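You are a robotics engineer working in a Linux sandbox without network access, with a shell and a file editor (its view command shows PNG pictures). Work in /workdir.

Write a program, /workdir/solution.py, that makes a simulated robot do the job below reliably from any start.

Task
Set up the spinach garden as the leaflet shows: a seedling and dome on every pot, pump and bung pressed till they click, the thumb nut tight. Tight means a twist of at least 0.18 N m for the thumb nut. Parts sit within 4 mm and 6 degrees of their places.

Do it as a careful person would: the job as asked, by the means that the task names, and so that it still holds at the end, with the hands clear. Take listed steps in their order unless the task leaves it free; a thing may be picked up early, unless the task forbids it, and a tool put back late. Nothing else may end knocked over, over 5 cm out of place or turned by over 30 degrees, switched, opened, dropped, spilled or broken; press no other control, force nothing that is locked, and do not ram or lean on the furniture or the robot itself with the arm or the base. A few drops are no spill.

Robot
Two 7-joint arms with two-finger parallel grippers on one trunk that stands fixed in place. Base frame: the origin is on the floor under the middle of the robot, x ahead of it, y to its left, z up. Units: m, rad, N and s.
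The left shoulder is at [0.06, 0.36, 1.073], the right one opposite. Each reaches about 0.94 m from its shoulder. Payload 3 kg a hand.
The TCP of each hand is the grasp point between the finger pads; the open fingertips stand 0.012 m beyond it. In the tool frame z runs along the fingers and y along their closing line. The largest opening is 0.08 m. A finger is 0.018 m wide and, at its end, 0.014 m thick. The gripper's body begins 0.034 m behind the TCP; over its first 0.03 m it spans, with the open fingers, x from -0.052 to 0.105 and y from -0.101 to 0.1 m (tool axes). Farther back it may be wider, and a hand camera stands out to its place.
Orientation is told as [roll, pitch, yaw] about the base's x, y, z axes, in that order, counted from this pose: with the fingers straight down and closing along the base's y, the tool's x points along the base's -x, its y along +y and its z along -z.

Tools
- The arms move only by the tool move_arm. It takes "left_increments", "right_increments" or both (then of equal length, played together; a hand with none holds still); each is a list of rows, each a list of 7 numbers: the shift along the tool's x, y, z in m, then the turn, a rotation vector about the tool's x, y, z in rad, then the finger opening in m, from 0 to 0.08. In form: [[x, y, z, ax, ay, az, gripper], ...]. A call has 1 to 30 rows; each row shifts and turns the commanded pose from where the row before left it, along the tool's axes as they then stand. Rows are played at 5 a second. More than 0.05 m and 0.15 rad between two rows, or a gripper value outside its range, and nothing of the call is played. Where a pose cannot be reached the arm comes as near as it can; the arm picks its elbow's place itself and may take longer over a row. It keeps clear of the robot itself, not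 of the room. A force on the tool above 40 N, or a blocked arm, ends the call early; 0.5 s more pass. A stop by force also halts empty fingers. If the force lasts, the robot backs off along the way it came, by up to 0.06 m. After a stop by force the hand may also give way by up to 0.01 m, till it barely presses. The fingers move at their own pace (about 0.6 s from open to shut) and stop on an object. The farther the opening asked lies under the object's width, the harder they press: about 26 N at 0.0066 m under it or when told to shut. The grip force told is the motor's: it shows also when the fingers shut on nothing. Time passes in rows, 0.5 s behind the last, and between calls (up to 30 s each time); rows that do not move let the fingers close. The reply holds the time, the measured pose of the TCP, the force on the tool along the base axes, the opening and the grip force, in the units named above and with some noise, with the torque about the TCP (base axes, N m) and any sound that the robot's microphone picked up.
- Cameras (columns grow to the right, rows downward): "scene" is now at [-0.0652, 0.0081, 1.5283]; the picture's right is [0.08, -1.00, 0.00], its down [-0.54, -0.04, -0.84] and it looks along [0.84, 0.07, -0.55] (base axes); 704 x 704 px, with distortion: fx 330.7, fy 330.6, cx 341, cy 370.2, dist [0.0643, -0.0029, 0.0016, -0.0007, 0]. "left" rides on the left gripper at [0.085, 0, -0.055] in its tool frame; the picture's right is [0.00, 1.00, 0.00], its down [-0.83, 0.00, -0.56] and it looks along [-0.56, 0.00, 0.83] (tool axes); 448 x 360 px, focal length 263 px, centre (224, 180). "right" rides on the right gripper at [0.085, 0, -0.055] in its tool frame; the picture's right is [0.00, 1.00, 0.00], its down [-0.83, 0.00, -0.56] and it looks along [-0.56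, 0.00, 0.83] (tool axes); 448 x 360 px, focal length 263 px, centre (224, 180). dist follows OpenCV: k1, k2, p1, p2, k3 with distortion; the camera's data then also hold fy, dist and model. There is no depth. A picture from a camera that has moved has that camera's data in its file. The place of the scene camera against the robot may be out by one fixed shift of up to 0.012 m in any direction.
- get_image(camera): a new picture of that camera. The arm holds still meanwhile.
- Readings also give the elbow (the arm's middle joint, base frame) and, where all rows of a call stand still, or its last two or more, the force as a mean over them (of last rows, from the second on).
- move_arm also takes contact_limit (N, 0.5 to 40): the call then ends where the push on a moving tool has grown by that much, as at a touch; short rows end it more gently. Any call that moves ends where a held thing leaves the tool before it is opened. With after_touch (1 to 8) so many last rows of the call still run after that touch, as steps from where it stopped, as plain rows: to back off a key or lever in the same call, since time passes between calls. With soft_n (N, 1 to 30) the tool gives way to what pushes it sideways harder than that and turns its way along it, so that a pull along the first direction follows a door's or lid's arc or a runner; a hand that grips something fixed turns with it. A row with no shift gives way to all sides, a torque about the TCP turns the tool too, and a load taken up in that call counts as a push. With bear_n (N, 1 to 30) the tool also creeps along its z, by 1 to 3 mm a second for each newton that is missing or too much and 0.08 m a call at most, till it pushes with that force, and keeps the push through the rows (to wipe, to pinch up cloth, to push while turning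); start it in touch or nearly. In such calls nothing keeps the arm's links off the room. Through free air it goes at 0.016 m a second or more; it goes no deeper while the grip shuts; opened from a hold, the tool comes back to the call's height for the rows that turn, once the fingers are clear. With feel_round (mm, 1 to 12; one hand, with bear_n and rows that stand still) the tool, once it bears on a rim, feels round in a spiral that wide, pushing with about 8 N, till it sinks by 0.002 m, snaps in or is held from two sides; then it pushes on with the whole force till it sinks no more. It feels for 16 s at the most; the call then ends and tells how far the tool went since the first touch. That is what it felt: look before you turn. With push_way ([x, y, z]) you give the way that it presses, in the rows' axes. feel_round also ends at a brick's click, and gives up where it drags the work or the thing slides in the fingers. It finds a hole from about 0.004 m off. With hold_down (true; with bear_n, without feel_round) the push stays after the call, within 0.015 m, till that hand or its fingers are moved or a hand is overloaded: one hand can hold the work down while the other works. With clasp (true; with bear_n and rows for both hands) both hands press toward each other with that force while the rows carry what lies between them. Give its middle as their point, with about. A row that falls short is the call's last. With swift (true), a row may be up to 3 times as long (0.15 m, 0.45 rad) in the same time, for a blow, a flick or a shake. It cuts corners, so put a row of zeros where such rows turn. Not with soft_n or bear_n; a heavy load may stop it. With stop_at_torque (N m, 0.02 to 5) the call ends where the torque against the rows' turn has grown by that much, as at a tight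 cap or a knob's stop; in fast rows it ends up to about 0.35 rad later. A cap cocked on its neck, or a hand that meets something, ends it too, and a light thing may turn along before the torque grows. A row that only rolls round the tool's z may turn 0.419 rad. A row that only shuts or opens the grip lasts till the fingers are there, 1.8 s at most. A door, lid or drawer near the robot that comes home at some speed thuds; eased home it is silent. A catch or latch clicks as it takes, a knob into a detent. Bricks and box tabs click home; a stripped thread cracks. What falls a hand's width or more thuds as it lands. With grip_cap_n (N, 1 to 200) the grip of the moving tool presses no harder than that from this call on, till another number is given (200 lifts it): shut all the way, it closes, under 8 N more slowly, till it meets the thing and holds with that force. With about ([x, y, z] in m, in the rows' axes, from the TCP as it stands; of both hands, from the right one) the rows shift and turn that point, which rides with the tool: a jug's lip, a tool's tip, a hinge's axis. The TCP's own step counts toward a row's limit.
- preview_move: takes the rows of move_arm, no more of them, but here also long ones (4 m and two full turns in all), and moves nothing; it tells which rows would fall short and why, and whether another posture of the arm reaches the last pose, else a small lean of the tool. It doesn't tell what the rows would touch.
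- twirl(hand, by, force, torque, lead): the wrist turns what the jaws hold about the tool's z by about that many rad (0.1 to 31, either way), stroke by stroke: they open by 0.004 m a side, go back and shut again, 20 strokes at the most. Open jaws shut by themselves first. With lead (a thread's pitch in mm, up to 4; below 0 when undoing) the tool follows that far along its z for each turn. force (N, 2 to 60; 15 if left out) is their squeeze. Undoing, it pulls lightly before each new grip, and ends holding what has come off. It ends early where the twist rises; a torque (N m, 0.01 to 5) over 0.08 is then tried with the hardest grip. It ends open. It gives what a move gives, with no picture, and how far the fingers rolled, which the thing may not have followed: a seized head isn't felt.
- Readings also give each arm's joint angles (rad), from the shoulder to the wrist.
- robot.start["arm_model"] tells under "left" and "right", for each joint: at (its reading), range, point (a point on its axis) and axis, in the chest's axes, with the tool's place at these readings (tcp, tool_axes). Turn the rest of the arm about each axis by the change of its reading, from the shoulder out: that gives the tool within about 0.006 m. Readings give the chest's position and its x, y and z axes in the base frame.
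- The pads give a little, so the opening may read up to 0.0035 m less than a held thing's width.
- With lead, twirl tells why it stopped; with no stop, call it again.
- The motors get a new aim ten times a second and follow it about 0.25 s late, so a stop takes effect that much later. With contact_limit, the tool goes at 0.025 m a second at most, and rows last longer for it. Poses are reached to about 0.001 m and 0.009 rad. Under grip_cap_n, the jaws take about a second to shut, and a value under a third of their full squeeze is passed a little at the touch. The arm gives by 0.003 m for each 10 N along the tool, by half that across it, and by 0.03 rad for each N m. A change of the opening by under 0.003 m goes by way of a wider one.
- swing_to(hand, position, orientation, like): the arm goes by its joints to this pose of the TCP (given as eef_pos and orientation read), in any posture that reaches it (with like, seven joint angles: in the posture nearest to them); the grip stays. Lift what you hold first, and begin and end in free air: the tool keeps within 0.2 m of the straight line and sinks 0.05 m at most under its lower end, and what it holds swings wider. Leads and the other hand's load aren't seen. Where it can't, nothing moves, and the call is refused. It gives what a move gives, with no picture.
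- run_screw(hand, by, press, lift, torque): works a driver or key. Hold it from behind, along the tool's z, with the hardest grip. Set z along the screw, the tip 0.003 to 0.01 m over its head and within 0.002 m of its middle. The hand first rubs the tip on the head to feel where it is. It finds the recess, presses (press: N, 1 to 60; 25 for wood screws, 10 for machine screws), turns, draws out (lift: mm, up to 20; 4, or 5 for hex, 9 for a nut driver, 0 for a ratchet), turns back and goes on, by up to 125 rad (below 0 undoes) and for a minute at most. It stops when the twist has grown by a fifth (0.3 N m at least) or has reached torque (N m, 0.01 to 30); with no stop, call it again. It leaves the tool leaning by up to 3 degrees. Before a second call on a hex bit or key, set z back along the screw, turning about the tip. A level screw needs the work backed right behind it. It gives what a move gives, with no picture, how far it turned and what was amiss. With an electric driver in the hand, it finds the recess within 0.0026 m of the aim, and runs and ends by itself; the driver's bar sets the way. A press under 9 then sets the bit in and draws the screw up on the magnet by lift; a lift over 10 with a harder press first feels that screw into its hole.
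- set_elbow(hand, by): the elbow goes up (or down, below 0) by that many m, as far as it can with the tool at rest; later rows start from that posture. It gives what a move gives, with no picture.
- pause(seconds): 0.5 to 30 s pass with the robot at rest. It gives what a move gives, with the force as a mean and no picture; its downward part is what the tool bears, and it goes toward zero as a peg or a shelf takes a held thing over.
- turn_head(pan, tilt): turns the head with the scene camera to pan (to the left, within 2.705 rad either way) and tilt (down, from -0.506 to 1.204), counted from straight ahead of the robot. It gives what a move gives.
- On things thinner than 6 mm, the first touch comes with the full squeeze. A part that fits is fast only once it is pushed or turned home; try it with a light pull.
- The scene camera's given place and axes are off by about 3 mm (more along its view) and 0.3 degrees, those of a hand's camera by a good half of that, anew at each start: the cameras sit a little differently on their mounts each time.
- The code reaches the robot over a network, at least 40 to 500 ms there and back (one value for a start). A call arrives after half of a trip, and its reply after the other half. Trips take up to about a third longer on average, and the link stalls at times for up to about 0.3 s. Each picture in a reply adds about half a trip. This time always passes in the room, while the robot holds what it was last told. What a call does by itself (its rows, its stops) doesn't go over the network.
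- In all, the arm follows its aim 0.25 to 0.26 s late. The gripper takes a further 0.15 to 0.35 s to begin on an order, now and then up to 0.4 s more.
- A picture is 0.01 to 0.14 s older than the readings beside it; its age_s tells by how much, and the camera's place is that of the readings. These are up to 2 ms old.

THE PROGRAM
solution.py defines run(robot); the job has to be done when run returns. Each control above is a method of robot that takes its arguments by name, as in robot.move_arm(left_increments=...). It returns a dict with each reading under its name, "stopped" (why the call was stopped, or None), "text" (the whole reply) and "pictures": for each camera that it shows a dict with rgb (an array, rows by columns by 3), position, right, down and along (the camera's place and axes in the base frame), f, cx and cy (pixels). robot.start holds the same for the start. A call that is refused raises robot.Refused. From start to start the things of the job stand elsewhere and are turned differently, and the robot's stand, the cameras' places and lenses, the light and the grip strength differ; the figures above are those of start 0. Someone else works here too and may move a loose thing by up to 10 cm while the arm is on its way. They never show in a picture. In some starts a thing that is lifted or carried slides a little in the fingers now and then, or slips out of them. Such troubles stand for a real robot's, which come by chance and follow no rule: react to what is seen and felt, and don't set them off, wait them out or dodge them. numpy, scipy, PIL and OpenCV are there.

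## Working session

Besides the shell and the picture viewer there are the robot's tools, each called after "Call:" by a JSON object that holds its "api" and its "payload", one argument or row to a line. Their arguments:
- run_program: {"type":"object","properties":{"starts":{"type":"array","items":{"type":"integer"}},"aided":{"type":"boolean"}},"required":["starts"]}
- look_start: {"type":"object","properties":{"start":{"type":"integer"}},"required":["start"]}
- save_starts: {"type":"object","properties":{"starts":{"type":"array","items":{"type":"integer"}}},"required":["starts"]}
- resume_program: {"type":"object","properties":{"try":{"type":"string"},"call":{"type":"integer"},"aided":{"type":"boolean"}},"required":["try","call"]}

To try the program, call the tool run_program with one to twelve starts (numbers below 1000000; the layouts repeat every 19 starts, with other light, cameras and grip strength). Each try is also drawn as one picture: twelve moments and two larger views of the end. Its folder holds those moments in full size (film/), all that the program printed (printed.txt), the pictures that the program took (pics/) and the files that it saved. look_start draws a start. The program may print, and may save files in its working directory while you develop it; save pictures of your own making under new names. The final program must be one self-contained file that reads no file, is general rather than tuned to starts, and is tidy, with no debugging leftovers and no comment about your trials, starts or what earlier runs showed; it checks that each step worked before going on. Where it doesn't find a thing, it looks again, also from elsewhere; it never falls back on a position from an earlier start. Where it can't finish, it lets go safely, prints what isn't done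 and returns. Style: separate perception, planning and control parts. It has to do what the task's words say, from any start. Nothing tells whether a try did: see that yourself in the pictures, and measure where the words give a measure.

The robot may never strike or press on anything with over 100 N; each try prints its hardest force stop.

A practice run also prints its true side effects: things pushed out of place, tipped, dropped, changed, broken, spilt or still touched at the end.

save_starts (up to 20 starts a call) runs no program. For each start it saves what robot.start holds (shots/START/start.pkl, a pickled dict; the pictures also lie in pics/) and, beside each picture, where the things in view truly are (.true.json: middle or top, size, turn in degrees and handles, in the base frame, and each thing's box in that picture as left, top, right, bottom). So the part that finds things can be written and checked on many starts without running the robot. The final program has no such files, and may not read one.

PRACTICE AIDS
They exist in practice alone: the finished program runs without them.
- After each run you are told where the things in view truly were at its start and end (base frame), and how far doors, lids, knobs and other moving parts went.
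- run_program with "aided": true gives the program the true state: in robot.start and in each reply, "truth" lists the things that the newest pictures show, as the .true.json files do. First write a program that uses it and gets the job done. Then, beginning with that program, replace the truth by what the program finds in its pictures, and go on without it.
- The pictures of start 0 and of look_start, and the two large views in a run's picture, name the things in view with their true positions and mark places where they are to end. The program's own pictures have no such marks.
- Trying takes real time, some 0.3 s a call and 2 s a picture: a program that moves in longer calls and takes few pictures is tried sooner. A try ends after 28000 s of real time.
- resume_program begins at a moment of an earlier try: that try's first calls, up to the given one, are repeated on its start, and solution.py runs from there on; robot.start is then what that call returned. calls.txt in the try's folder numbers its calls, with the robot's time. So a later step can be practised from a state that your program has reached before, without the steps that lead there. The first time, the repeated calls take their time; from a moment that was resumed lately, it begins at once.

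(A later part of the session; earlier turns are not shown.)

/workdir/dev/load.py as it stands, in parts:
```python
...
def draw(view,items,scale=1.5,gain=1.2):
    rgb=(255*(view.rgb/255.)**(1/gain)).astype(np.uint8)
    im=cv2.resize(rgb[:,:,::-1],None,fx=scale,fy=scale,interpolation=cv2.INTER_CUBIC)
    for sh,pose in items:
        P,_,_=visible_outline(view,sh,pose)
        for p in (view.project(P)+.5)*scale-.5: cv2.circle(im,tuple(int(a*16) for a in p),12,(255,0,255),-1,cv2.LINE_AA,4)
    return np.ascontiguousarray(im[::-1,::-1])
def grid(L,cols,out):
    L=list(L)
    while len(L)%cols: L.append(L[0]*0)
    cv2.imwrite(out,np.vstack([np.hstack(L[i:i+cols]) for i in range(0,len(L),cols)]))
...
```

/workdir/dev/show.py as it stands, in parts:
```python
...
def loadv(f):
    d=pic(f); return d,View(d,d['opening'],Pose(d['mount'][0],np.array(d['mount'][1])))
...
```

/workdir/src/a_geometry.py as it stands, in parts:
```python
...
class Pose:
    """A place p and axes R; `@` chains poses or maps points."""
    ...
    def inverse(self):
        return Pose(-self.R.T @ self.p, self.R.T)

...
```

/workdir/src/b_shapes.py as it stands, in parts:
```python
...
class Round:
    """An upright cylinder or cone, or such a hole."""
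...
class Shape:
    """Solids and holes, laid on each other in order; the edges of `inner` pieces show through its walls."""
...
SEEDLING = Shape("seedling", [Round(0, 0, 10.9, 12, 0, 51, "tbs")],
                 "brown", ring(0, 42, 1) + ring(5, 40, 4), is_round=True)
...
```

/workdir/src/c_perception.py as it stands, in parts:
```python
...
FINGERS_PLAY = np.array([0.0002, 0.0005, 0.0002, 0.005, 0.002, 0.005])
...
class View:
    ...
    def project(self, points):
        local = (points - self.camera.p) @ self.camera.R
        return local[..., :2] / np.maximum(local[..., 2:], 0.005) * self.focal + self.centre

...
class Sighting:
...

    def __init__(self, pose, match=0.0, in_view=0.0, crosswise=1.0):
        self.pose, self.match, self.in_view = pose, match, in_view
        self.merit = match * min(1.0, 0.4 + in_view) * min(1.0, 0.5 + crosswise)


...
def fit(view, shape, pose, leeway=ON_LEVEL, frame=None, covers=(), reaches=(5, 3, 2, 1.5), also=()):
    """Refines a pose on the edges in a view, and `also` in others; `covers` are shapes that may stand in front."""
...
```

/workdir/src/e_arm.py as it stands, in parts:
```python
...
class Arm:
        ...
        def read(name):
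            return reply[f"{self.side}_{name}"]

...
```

```bash
cd /workdir && cat build.py dev/hooks.py dev/run0.py dev/t9.py dev/load.py dev/sum.sh dev/log.sh dev/show.py dev/ed.py; ls runs | tail -30
```

```text
"""build.py [dev [runner=run0] [state=runs/..json] [stop=name]]"""
import glob,sys,json
src=''.join(open(f).read().rstrip('\n')+'\n\n\n' for f in sorted(glob.glob('/workdir/src/*.py'))).rstrip('\n')+'\n'
if 'dev' in sys.argv:
    a=dict(x.split('=') for x in sys.argv[2:])
    st=json.load(open(a['state'])) if 'state' in a else None
    src+=open('/workdir/dev/hooks.py').read()+f"STATE={st!r}\nSTOP={a.get('stop')!r}\n"+open(f"/workdir/dev/{a.get('runner','run0')}.py").read()
    if st: print('resume at call',st['calls'])
compile(src,'solution.py','exec'); open('/workdir/solution.py','w').write(src); print(len(src.split('\n')),'lines')

# ============================ DEV HOOKS (never in the final file) ============================
import json as _json, time as _time, pickle as _pickle, traceback as _tb
np.set_printoptions(suppress=True, linewidth=200)
_S = dict(calls=0, views=0, robot=None)
def _fmt(p): return f"{np.round(p.p*1000,1)} y{np.degrees(p.yaw):.1f} t{np.degrees(p.tilt):.1f}"
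class _Robot:
    def __init__(s, r): s._r = r; s.start = r.start; s.Refused = r.Refused
    def __getattr__(s, n):
        f = getattr(s._r, n)
        def g(**k):
            r = f(**k); _S['calls'] += 1
            if 'left the tool' in str(r.get('stopped')): _S['slip'] = 1
            if n == 'get_image':
                if _S.get('slip') and r.get('truth'): _truth(r, 1)
                _S['pic'] = r['pictures'][k['camera']]; _S['cam'] = k['camera']; return r
            h = k.get('hand') or ('left' if 'left_increments' in k else 'right')
            o = {a: (np.round(b, 2).tolist() if a == 'push_way' else b) for a, b in k.items() if 'incr' not in a and a != 'hand'}
            nrows = len(k.get(h + '_increments', []))
            extra = [l for l in r['text'].split('\n') if not l.startswith(('time:', 'left_', 'right_', 'chest', 'head', 'left joints', 'right joints')) and l.strip()]
            print(f"  #{_S['calls']} t{r['time']} {h[0]} {n if n!='move_arm' else nrows} {o or ''} p{np.round(np.array(r[h+'_eef_pos'])*1000,1).tolist()} o{r[h+'_orientation']} F{r.get(h+'_mean force', r[h+'_wrist_force'])} M{r[h+'_moment']} w{r[h+'_gripper_width']*1000:.1f}/{r[h+'_gripper_force']} ey{r[h+'_elbow'][1]:.2f}", extra or '')
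            return r
        return g
_look = Arm.look
def _look2(self):
    v = _look(self); v.tag = f"v{_S['calls']:03d}{self.side[0]}"; v.items = {}
    d = {k: (x.tolist() if hasattr(x, 'tolist') else x) for k, x in _S['pic'].items() if k != 'rgb'}
    d.update(opening=self.width, mount=[self.mount.p.tolist(), self.mount.R.tolist()], reading=[self.pose.p.tolist(), self.pose.R.tolist()], fits=[])
    v.meta = d
    cv2.imwrite(v.tag + '.png', v.rgb[:, :, ::-1]); _json.dump(d, open(v.tag + '.json', 'w'))
    print(f"  #{_S['calls']} look {v.tag} tool-reading {np.round((v.tool.p-self.pose.p)*1000,2)} {np.round(rotation_vector(v.tool.R@self.pose.R.T)*1000,1)}")
    return v
Arm.look = _look2
def _log(kind, view, shape, guess, s):
    print(f"    {kind} {shape.name}: {_fmt(s.pose)} d{np.round((s.pose.p-guess.p)*1000,1)} m{s.match:.2f} v{s.in_view:.2f}")
    if hasattr(view, 'meta'):
        view.meta['fits'].append([shape.name, s.pose.p.tolist(), s.pose.R.tolist(), s.match, kind, guess.p.tolist(), guess.R.tolist()])
        _json.dump(view.meta, open(view.tag + '.json', 'w'))
_fit, _search = fit, search
def fit(view, shape, pose, *a, **k):
    s = _fit(view, shape, pose, *a, **k)
    if not _S.get('in') and not k.get('also'): _log('fit', view, shape, pose, s)
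    return s
def search(view, shape, guess, radius, *a, **k):
    _S['in'] = True; t = _time.process_time()
    try: S = _search(view, shape, guess, radius, *a, **k)
    finally: _S['in'] = False
    if S: _log(f'search r{radius*1000:.0f} {_time.process_time()-t:.1f}s', view, shape, guess, S[0])
    else: print('    search', shape.name, radius, 'nothing')
    return S
def _truth(r, odd=0):
    t = r.get('truth') or []
    for x in t.get('things', []) if isinstance(t, dict) else t:
        if not odd or x['tilt'] > 3: print('   TRUE', x['name'], x['centre'], x['yaw'], x['tilt'])
def _enc(o):
    if isinstance(o, Pose): return {'P': [o.p.tolist(), o.R.tolist()]}
    if isinstance(o, Step): return {'S': o.name}
    if isinstance(o, Layout): return {'L': _enc(vars(o))}
    if isinstance(o, (list, tuple)): return [_enc(x) for x in o]
    if isinstance(o, dict): return {'D': [[_enc(k), _enc(v)] for k, v in o.items()]}
    if isinstance(o, (np.floating, np.bool_)): return o.item()
    return o
def _dec(o, steps):
    if isinstance(o, list): return [_dec(x, steps) for x in o]
    if isinstance(o, dict):
        if 'P' in o: return Pose(o['P'][0], np.array(o['P'][1]))
        if 'S' in o: return next(s for s in steps if s.name == o['S'])
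        if 'L' in o:
            l = Layout.__new__(Layout); vars(l).update(_dec(o['L'], steps)); return l
        return {_dec(k, steps): _dec(v, steps) for k, v in o['D']}
    return o
def _save(job, name):
    st = {k: _enc(v) for k, v in vars(job).items() if k not in ('robot', 'arms', 'steps', 'imprint', 'overviews', 'failed', 'mistaken')}
    st['arms'] = {h: [_enc(a.mount), a.opening, a.held_width] for h, a in job.arms.items()}; st['calls'] = _S['calls']
    _json.dump(st, open(f"state_{name.replace(' ', '')}.json", 'w')); print(f"== {name} (after call {_S['calls']})")
def _restore(job, st):
    for k, v in st.items():
        if k == 'arms':
            for h, (m, o, w) in v.items(): a = job.arms[h]; a.mount = _dec(m, job.steps); a.opening = o; a.held_width = w
        elif k == 'calls': _S['calls'] = v
        else: setattr(job, k, _dec(v, job.steps))

_ff = fit_fallen
def fit_fallen(views, shape, pose, covers):
    _S['in'] = True
    try: s = _ff(views, shape, pose, covers)
    finally: _S['in'] = False
    if s.merit > .5: _log(f'fallen{len(views)}', views[0], shape, pose, s)
    return s
def run(robot):
    job = Job(_Robot(robot))
    try:
        if STATE: _restore(job, STATE)
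        else:
            job.survey(); job.pull_tank()
        for step in job.steps:
            if step in job.layout.fitted: continue
            _save(job, step.name)
            if step.name == STOP: break
            job.complete(step)
        print('ALL DONE')
    except Exception:
        print('FAILED', _tb.format_exc()[-400:])
        for a in job.arms.values():
            a.held_width = None
            a.play(a.still(5)); a.look()
        try:
            a = job.arms[step.handling.side]; p = a.pose.p
            a.move(a.pose.at_height(max(p[2], 1.02)))
            job.travel(a, viewpoint(a.side, (p[0], p[1], TABLE), .42)); a.look()
        except Exception as e: print(e)
        _truth(robot.get_image(camera='scene'), 1)
    print('='*2100)
from load import *
exec(open('show.py').read().split('import sys')[1].split("if __name__")[0].replace("run=sys.argv[1]; cols=int(sys.argv[2]); sc=float(sys.argv[3]); L=[]",""))
steps={s.shape.name:s for s in leaflet_steps()}
import re
L=[]
for run in ('026_start8','026_start10','025_start2','025_start9','025_start6'):
    fs=sorted(glob.glob(f'/workdir/runs/{run}/v*.json')); prev=None; out=[]
    for i,f in enumerate(fs[:-1]):
        d=json.load(open(f))
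        if len(d['fits'])==1 and d['fits'][0][0] in steps and d['opening']<steps[d['fits'][0][0]].handling.width+.003 and prev==f[-6]:
            x=d['fits'][0]; sh=SH[x[0]]; _,v=loadv(f[:-5]); grip=v.tool.inverse()@Pose(x[5],np.array(x[6]))
            _,w=loadv(fs[i+1][:-5])
            if abs(json.load(open(fs[i+1]))['opening']-d['opening'])>.008: continue
            print(run,os.path.basename(f),sh.name,end=' ')
            import io,contextlib; b=io.StringIO()
            with contextlib.redirect_stdout(b):
                ok=Imprint(v,sh,grip).holds(w); g=slid_grip(w,sh,grip)
            print(ok,g is not None,' '.join(b.getvalue().split()))
        prev=f[-6]
import glob,json,pickle,time,os
for _f in sorted(glob.glob('/workdir/src/*.py')): exec(compile(open(_f).read(),_f,'exec'))
np.set_printoptions(suppress=True,linewidth=200)
def pic(path):
    d=json.load(open(path+'.json')); d['rgb']=cv2.imread(path+'.png')[:,:,::-1].copy(); return d
def mp(d): return Pose(d[:3],rotation(*d[3:]))
def draw(view,items,scale=1.5,gain=1.2):
    rgb=(255*(view.rgb/255.)**(1/gain)).astype(np.uint8)
    im=cv2.resize(rgb[:,:,::-1],None,fx=scale,fy=scale,interpolation=cv2.INTER_CUBIC)
    for sh,pose in items:
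        P,_,_=visible_outline(view,sh,pose)
        for p in (view.project(P)+.5)*scale-.5: cv2.circle(im,tuple(int(a*16) for a in p),12,(255,0,255),-1,cv2.LINE_AA,4)
    return np.ascontiguousarray(im[::-1,::-1])
def grid(L,cols,out):
    L=list(L)
    while len(L)%cols: L.append(L[0]*0)
    cv2.imwrite(out,np.vstack([np.hstack(L[i:i+cols]) for i in range(0,len(L),cols)]))
def fmt(p): return f"{np.round(p.p*1000,1)} yaw {np.degrees(p.yaw):.1f} tilt {np.degrees(p.tilt):.1f}"
#!/bin/bash
# sum.sh RUNPREFIX : troubles, misses, slides per try
for d in /workdir/runs/$1*; do echo "--- $(basename $d)"; awk '/^== /{st=$0; sub(/== /,"",st); sub(/ \(after.*/,"",st)} /^missed/{c[st]++} /^TROUBLE|^FAILED|Trouble:|Error|ALL DONE|TRUE|^tight/{print substr($0,1,120) " " k} /^ *slid /{print st, r, $0, k} /^ *rest /{r=$2} /search r180/{if(st!="") h[st]++} /^ *#[0-9]/{k=$1} END{s=""; for(n in c) s=s n " x" c[n] "; "; t=""; for(n in h) t=t n " x" h[n] "; "; print "misses: " s " hunts: " t " calls " k}' $d/printed.txt | uniq; done
#!/bin/bash
# log.sh RUN [width] : compact printed.txt
sed -e 's/"stopped in row \([0-9]*\)[^"]*as much as was asked[^"]*"/TOUCH\1/' -e "s/{'contact_limit': \([0-9.]*\)}/L\1/" -e 's/, / /g' -e 's/ ey[-0-9.]*//' -e 's/  */ /g' /workdir/runs/$1*/printed.txt | grep -v ' look v' | cut -c1-${2:-170}
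# show.py rundir cols scale tags...  -> tmp/a.png with the logged fits drawn
from load import *
import sys
run=sys.argv[1]; cols=int(sys.argv[2]); sc=float(sys.argv[3]); L=[]
SH={v.name:v for v in list(globals().values()) if isinstance(v,Shape)}
def loadv(f):
    d=pic(f); return d,View(d,d['opening'],Pose(d['mount'][0],np.array(d['mount'][1])))
if __name__=='__main__':
  fs=sorted(glob.glob(f'/workdir/runs/{run}*/v*.json'))
  for f in fs:
    n=int(os.path.basename(f)[1:-6]); ok=not sys.argv[4:]
    for a in sys.argv[4:]:
        lo,_,hi=a.partition('-'); ok|=int(lo)<=n<=int(hi or lo)
    if not ok: continue
    d,v=loadv(f[:-5]); last={}
    for x in d['fits']: last[x[0]]=x
    im=draw(v,[(SH[x[0]],Pose(x[1],np.array(x[2]))) for x in last.values() if x[0] in SH and not os.environ.get('RAW')],sc)
    cv2.putText(im,os.path.basename(f)[:-5],(3,12),0,.45,(0,255,255),1); L.append(im)
  grid(L,cols,'/workdir/tmp/a.png')
def sub(f,a,b):
    f='/workdir/src/'+f; s=open(f).read(); assert s.count(a)==1,(f,s.count(a),a); open(f,'w').write(s.replace(a,b))
def between(f,a,b,new):
    f='/workdir/src/'+f; s=open(f).read(); i=s.index(a); j=s.index(b,i) if b else len(s); open(f,'w').write(s[:i]+new+s[j:])
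009_start0
010_start0
011_start0
012_start0
013_start0
014_start0
015_start0
016_start0
017_start0
018_start0
019_start0
020_start1
020_start2
021_start2
022_start2
023_start1
024_start2
024_start3
024_start4
024_start5
024_start6
024_start7
025_start10
025_start2
025_start3
025_start6
025_start8
025_start9
026_start10
026_start8
```

```bash
cd /workdir/dev && timeout 550 python3 t9.py 2>&1 | head -60; grep -n "== seedling 1" -A28 ../runs/026_start10/printed.txt | cut -c1-200
```

```text
026_start8 v014r.json pump True False rest 1.0 43 slid [ 0.1 -0.1 1.3] 0.005 0.92 0.46
026_start8 v029l.json deck True False rest 0.89 127 slid [-0.1 0.3 0.2] 0.005 0.8 0.79
026_start8 v049r.json level stick True True rest 1.0 20 slid [ 1.1 -0.5 0.9] 0.02 0.84 0.43
026_start8 v068r.json bung True False rest 0.73 22 slid [0.1 0. 1.1] 0.02 0.67 0.26
026_start8 v083r.json pot True False rest 0.92 107 slid [-0.2 -1.4 -0.6] 0.034 0.77 0.63
026_start8 v098r.json pot True True rest 0.96 108 slid [-0.2 -0.7 -0.4] 0.028 0.78 0.62
026_start8 v112r.json pot True False rest 0.95 108 slid [0.1 1.4 0.3] 0.02 0.73 0.64
026_start8 v134r.json pot True False rest 0.99 109 slid [0.1 1.1 0.5] 0.021 0.74 0.63
026_start8 v148r.json seedling False True rest 0.67 18 slid [-1.2 3.2 0.9] 0.058 0.77 0.36
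026_start8 v162r.json seedling True True rest 0.78 18 slid [0.1 3.3 0.8] 0.066 0.84 0.31
026_start8 v176r.json seedling True True rest 0.71 14 slid [-0.2 3.6 0.6] 0.069 0.8 0.29
026_start8 v190r.json seedling True True rest 0.75 20 slid [0.5 2.8 0.8] 0.058 0.8 0.33
026_start8 v205r.json dome True False rest 1.0 51 slid [0. 0.1 0.5] 0.002 0.8 0.73
026_start8 v219r.json dome True False rest 0.98 56 slid [-0.1 -0. 0.5] 0.003 0.82 0.72
026_start8 v233r.json dome True False rest 0.98 52 slid [-0.2 -0.1 0.3] 0.002 0.8 0.79
026_start8 v247r.json dome True False rest 0.97 62 slid [-0.1 -0. 0.4] 0.005 0.8 0.73
026_start8 v261r.json post False False rest 0.64 14 slid [ -0.1 0.2 -23.6] 0.003 0.35 0.16
026_start10 v014r.json pump True False rest 0.97 29 slid [-0.3 -0.1 1.1] 0.007 0.87 0.84
026_start10 v029l.json deck True False rest 0.91 140 slid [-0. 0.4 0.3] 0.002 0.84 0.84
026_start10 v045r.json level stick True False rest 0.78 23 slid [ 0.5 -0.8 0.3] 0.015 0.81 0.75
026_start10 v059r.json bung True False rest 0.86 22 slid [-0.1 0. 1. ] 0.017 0.73 0.42
026_start10 v074r.json pot True False rest 0.92 102 slid [-0. 1.2 0.4] 0.015 0.73 0.66
026_start10 v088r.json pot True False rest 0.95 110 slid [ 0.1 1.6 -0.1] 0.023 0.7 0.61
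026_start10 v102r.json pot True False rest 0.98 105 slid [-0.1 1.8 0.1] 0.031 0.7 0.56
026_start10 v116r.json pot True False rest 0.98 109 slid [-0.2 1.5 0.2] 0.029 0.73 0.59
026_start10 v130r.json seedling True True rest 0.72 18 slid [-0. 3. 0.6] 0.062 0.88 0.27
026_start10 v144r.json seedling False True rest 0.68 19 slid [0.4 2.8 0.6] 0.054 0.83 0.3
026_start10 v158r.json seedling True True rest 0.77 13 slid [-0.1 2.8 0.7] 0.055 0.8 0.32
026_start10 v172r.json seedling False True rest 0.65 20 slid [0.4 3. 0.9] 0.061 0.85 0.34
026_start10 v186r.json dome True False rest 0.95 73 slid [0.1 0.2 0.5] 0.006 0.79 0.72
026_start10 v200r.json dome True False rest 1.0 73 slid [0.2 0.2 0. ] 0.007 0.83 0.79
026_start10 v214r.json dome True False rest 0.99 69 slid [0.1 0.2 0.3] 0.012 0.89 0.8
026_start10 v234r.json dome True False rest 0.96 79 slid [0. 0.1 0.6] 0.005 0.83 0.75
026_start10 v248r.json post True False rest 1.0 17 slid [-3.1 -0.3 1.2] 0.018 0.94 0.8
026_start10 v263l.json lamp True False rest 0.86 43 slid [ 0.2 0.2 -0.1] 0.005 0.53 0.49
026_start10 v287r.json thumb nut True False rest 0.98 47 slid [-0.1 -0. 0. ] 0.007 0.66 0.61
026_start10 v290r.json lamp False False rest 0.17 70 slid [ 5.7 -1.5 -1.6] 0.068 0.09 0.07
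025_start2 v014r.json pump True False rest 0.98 40 slid [-0.4 0.3 1.3] 0.012 0.9 0.78
025_start2 v044l.json deck True False rest 0.95 128 slid [-0. 0.8 0.1] 0.003 0.79 0.72
025_start2 v064r.json level stick True False rest 0.91 23 slid [ 1.1 -0.7 0.5] 0.023 0.76 0.68
025_start2 v079r.json bung True True rest 0.8 40 slid [ 1.7 -0.7 -0.1] 0.08 0.66 0.25
025_start2 v094r.json pot True True rest 0.96 100 slid [-0.3 2. 0.4] 0.03 0.71 0.54
025_start2 v108r.json pot True False rest 0.93 105 slid [-0.3 1.2 0.7] 0.022 0.75 0.65
025_start2 v122r.json pot True False rest 0.85 107 slid [-0.1 1.5 0.1] 0.025 0.8 0.7
025_start2 v136r.json pot True False rest 0.98 107 slid [-0.2 1.2 0.4] 0.016 0.77 0.7
025_start9 v014r.json pump True True rest 0.97 32 slid [ 0.8 -0.1 0.8] 0.033 0.84 0.43
025_start9 v029l.json deck True False rest 0.94 141 slid [ 0.2 -0.2 1. ] 0.011 0.83 0.83
025_start9 v051r.json level stick True False rest 0.9 20 slid [0.9 0.5 0.4] 0.017 0.86 0.73
025_start9 v065r.json bung True False rest 0.88 41 slid [ 0.1 -0. 1. ] 0.019 0.72 0.39
025_start9 v081r.json pot True False rest 0.94 109 slid [-0.5 -0.4 -0.7] 0.022 0.73 0.66
025_start9 v095r.json pot True False rest 0.96 108 slid [-0.3 -0.5 -0.7] 0.024 0.74 0.63
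025_start9 v109r.json pot True False rest 0.94 109 slid [-0.4 -0.5 -0.4] 0.027 0.73 0.67
025_start9 v123r.json pot True True rest 0.95 108 slid [-0.2 1.2 0.9] 0.038 0.77 0.6
025_start6 v014r.json pump True False rest 1.0 43 slid [-0.5 0. 1.1] 0.01 0.94 0.75
025_start6 v031l.json deck True False rest 0.86 130 slid [-0. 0.1 0. ] 0.002 0.78 0.8
025_start6 v047r.json level stick True False rest 0.94 17 slid [1. 0.3 0.9] 0.022 0.88 0.69
025_start6 v066r.json bung True False rest 0.87 39 slid [-0. -0.1 0.7] 0.016 0.72 0.49
025_start6 v081r.json pot True False rest 0.8 108 slid [ 0. -0.1 -1.3] 0.025 0.71 0.65
025_start6 v095r.json pot True False rest 0.94 109 slid [0.1 1.6 0.4] 0.026 0.75 0.72
025_start6 v109r.json pot True False rest 0.99 108 slid [-0.3 -0.5 -0.7] 0.028 0.77 0.67
211:== seedling 1 (after call 124)
212-  #125 t221.6 r 12  p[681.9, -415.4, 850.4] o[-0.002, 0.002, 1.567] F[-0.18, -0.24, -0.27] M[0.02, -0.02, -0.03] w37.7/0.0 ey-0.42 
213-  #126 look v126r tool-reading [ 0.11 -0.02 -0.08] [-0.2 -1.4  0. ]
214-    fit seedling: [ 682.6 -416.2  748. ] y-0.1 t0.0 d[ 0.7 -1.3  0. ] m0.71 v1.00
215-    search r7 0.1s seedling: [ 682.6 -416.1  748. ] y-0.1 t0.0 d[ 0.7 -1.2  0. ] m0.73 v1.00
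216-  #127 t222.7 r 1  p[682.2, -417.0, 838.4] o[-0.002, 0.002, 1.567] F[0.4, 0.8, 0.0] M[0.0, -0.03, 0.02] w37.7/0.1 ey-0.42 
217-  #128 t225.1 r 9 {'contact_limit': 3.0} p[682.9, -416.2, 803.2] o[-0.002, 0.002, 1.567] F[-0.1, 0.3, 0.4] M[-0.02, 0.0, 0.04] w37.7/0.1 ey-0.42 
218-  #129 t227.1 r 1 {'grip_cap_n': 12} p[682.8, -416.4, 803.8] o[-0.002, 0.002, 1.567] F[0.08, 0.09, -0.01] M[-0.02, -0.03, 0.02] w22.4/11.2 ey-0.42 
219-  #130 look v130r tool-reading [ 0.01  0.07 -0.2 ] [-0.4 -1.5  0. ]
220-    fit seedling: [ 682.8 -414.3  749.1] y0.0 t3.4 d[-0.2  1.8  1.3] m0.70 v0.55
221-  #131 t228.8 r 5  p[683.4, -417.3, 843.4] o[-0.002, 0.002, 1.567] F[-0.3, -0.4, 0.0] M[0.01, 0.01, -0.03] w22.4/11.0 ey-0.42 
222-  #132 t233.3 r 18  p[670.6, 67.6, 904.5] o[-0.002, 0.002, 1.567] F[0.2, 0.21, -0.29] M[-0.01, -0.02, -0.01] w22.4/10.6 ey-0.23 
223-  #133 look v133r tool-reading [ 0.31 -0.12 -0.38] [-0.1 -1.4 -0. ]
224-    rest 1.0
225-    fit tank with its deck: [649.2 -15.6 740. ] y-0.5 t0.0 d[ 0.  -0.4 -0. ] m1.00 v0.27
226-    fit pot: [670.6  67.8 781.8] y-0.5 t0.0 d[ 0.5 -0.3  0. ] m0.88 v0.84
227-  #134 t234.6 r 1  p[671.0, 67.6, 896.1] o[-0.002, 0.002, 1.559] F[-0.4, -0.1, 0.3] M[0.03, 0.01, -0.05] w22.4/10.1 ey-0.23 
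228-  #135 t241.4 r 30 {'contact_limit': 3.0} p[670.3, 68.4, 841.6] o[-0.002, 0.002, 1.559] F[0.4, 1.2, -0.4] M[0.03, -0.04, 0.01] w22.4/10.8 ey-0.22 ["stopped in row 30 (right hand): the force on the
229-gap seedling 1 1.0
230-  #136 t242.6 r 1 {'grip_cap_n': 200} p[670.3, 67.6, 841.6] o[-0.002, 0.002, 1.559] F[-0.08, -0.04, 0.06] M[0.0, 0.02, 0.01] w37.5/0.0 ey-0.23 
231-  #137 t243.8 r 3  p[670.9, 67.0, 898.7] o[-0.002, 0.002, 1.559] F[-1.2, -0.4, -0.4] M[0.01, 0.03, 0.0] w37.5/0.0 ey-0.23 
232-  #138 look v138r tool-reading [ 0.08 -0.   -0.54] [ 0.3 -1.6 -0.9]
233-    fit seedling: [670.6  66.2 784.8] y-0.5 t0.0 d[ 0.1 -1.7 -0. ] m0.62 v0.75
234-seen seedling 1 [ 0.1 -1.7 -0. ] 0.0 0.62
235-== seedling 2 (after call 138)
236-  #139 t247.8 r 16  p[681.7, -347.9, 847.8] o[-0.002, -0.002, 1.569] F[-0.45, 0.26, -0.15] M[0.03, -0.01, 0.0] w37.5/0.1 ey-0.39 
237-  #140 look v140r tool-reading [-0.25  0.09 -0.07] [-0.4 -1.6  1.2]
238-    fit seedling: [ 682.6 -348.   748. ] y-0.1 t0.0 d[ 0.6 -1.1  0. ] m0.70 v1.00
239-    search r7 0.1s seedling: [ 682.6 -348.1  748. ] y-0.1 t0.0 d[ 0.7 -1.2  0. ] m0.71 v1.00
```

```bash
cd /workdir/dev && cat zoom.py; cat > t10.py <<'EOF'
from load import *
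exec(open('show.py').read().split('import sys')[1].split("if __name__")[0].replace("run=sys.argv[1]; cols=int(sys.argv[2]); sc=float(sys.argv[3]); L=[]",""))
L=[]
for a,b in (('130','133'),('144','147')):
    d,v=loadv(f'/workdir/runs/026_start10/v{a}r'); x=d['fits'][0]; grip=v.tool.inverse()@Pose(x[5],np.array(x[6]))
    d,w=loadv(f'/workdir/runs/026_start10/v{b}r')
    for view,items in ((v,[]),(v,[(SEEDLING,v.tool@grip)]),(w,[]),(w,[(SEEDLING,w.tool@grip)])):
        im=draw(view,items,3); c=(view.size-view.project(view.tool@grip@np.array([0,0,.03])))*3
        L.append(im[int(c[1])-180:int(c[1])+180,int(c[0])-150:int(c[0])+150])
grid(L,4,'/workdir/tmp/a.png')
EOF
python3 t10.py
```

```text
# zoom.py run name size scale calls... : crops round the last fit of a shape
from load import *
import sys
a=sys.argv[1:]; sys.argv=['x',a[0],'1','1']
from show import loadv,SH
L=[]; R=int(a[2]); sc=float(a[3])
for n in a[4:]:
    f=glob.glob(f'/workdir/runs/{a[0]}*/v{int(n):03d}?.json')[0]; d,v=loadv(f[:-5])
    x=[x for x in d['fits'] if x[0]==a[1]][-1]; p=Pose(x[1],np.array(x[2])); sh=SH[a[1]]
    c=v.size-1-v.project(p@sh.middle)
    for it in ([],[(sh,p)]):
        im=draw(v,it,sc,1.8); L.append(cv2.getRectSubPix(im,(int(2*R*sc),)*2,tuple(map(float,c*sc))))
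n=len(L)//2; grid(L[0::2]+L[1::2],n,'/workdir/tmp/a.png')
```

View /workdir/tmp/a.png

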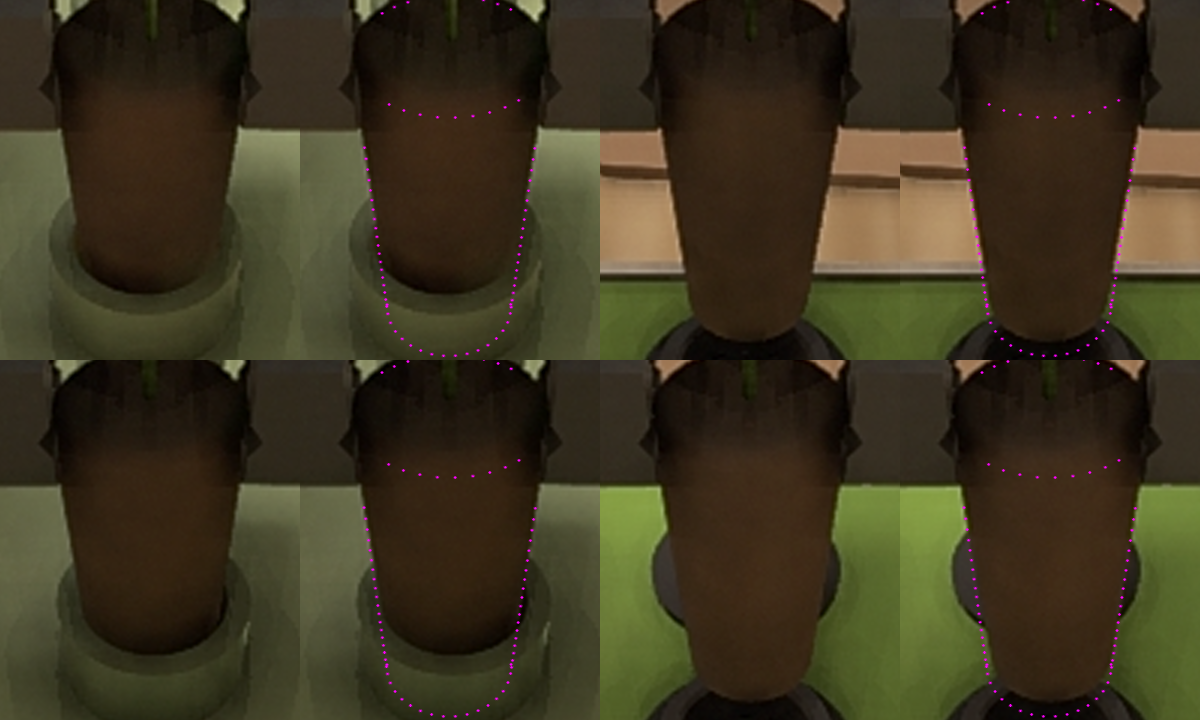

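```bash
cd /workdir/dev && cat > t11.py <<'EOF'
from load import *
exec(open('show.py').read().split('import sys')[1].split("if __name__")[0].replace("run=sys.argv[1]; cols=int(sys.argv[2]); sc=float(sys.argv[3]); L=[]",""))
D=[]
for run,ns in (('026_start10',(130,144,158,172)),('026_start8',(148,162,176,190))):
  for a in ns:
    d,v=loadv(f'/workdir/runs/{run}/v{a}r'); x=d['fits'][0]; grip=v.tool.inverse()@Pose(x[5],np.array(x[6]))
    d,w=loadv(f'/workdir/runs/{run}/v{a+3}r'); D.append((w,grip))
for z0 in (0,1,2,3):
  for r in (7,8,8.5,9,9.5,10,10.5):
    sh=Shape("s",[Round(0,0,r,10.9,z0,z0+4,"b"),Round(0,0,10.9,12,z0+4,51,"s")],is_round=True)
    s=[fit(w,sh,w.tool@g,FINGERS_PLAY,w.tool,reaches=(2,1.5)) for w,g in D]
    print(z0,r,np.round(np.mean([x.match for x in s]),2),np.round([x.crosswise if hasattr(x,'crosswise') else x.merit for x in s],2))
EOF
python3 t11.py
```

```text
0 7 0.77 [0.44 0.43 0.47 0.38 0.37 0.34 0.29 0.37]
0 8 0.79 [0.92 0.86 0.94 0.78 0.61 0.76 0.52 0.73]
0 8.5 0.76 [0.9  0.8  0.92 0.73 0.43 0.58 0.4  0.77]
0 9 0.71 [0.81 0.7  0.81 0.54 0.44 0.64 0.41 0.66]
0 9.5 0.64 [0.59 0.53 0.52 0.42 0.48 0.47 0.28 0.39]
0 10 0.62 [0.46 0.45 0.44 0.34 0.48 0.37 0.42 0.34]
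0 10.5 0.61 [0.45 0.52 0.41 0.37 0.49 0.5  0.34 0.46]
1 7 0.8 [0.47 0.41 0.42 0.38 0.35 0.38 0.35 0.41]
1 8 0.79 [0.43 0.86 0.71 0.73 0.76 0.76 0.7  0.65]
1 8.5 0.82 [0.9  0.88 0.95 0.77 0.77 0.8  0.73 0.77]
1 9 0.82 [0.95 0.86 0.9  0.84 0.54 0.79 0.64 0.86]
1 9.5 0.74 [0.91 0.78 0.84 0.72 0.48 0.61 0.39 0.8 ]
1 10 0.66 [0.6  0.44 0.44 0.48 0.52 0.45 0.39 0.51]
1 10.5 0.66 [0.54 0.39 0.39 0.48 0.51 0.59 0.43 0.46]
2 7 0.81 [0.48 0.44 0.48 0.39 0.36 0.39 0.31 0.39]
2 8 0.75 [0.46 0.4  0.76 0.62 0.6  0.31 0.3  0.36]
2 8.5 0.73 [0.47 0.51 0.4  0.33 0.76 0.68 0.68 0.33]
2 9 0.79 [0.9  0.83 0.87 0.78 0.76 0.76 0.71 0.76]
2 9.5 0.83 [0.98 0.88 0.98 0.79 0.67 0.81 0.72 0.79]
2 10 0.77 [1.   0.89 0.93 0.69 0.42 0.76 0.36 0.82]
2 10.5 0.67 [0.57 0.53 0.48 0.49 0.47 0.66 0.42 0.55]
3 7 0.85 [0.5  0.44 0.45 0.41 0.38 0.42 0.39 0.42]
3 8 0.85 [1.   0.89 0.85 0.83 0.36 0.89 0.62 0.86]
3 8.5 0.74 [0.57 0.56 0.38 0.49 0.32 0.34 0.35 0.38]
3 9 0.68 [0.38 0.35 0.37 0.28 0.71 0.4  0.66 0.42]
3 9.5 0.79 [0.82 0.81 0.79 0.72 0.74 0.81 0.86 0.6 ]
3 10 0.88 [1.   0.91 0.93 0.91 0.65 0.91 0.83 0.87]
3 10.5 0.83 [1.   0.89 0.89 0.89 0.5  0.81 0.5  0.89]
```

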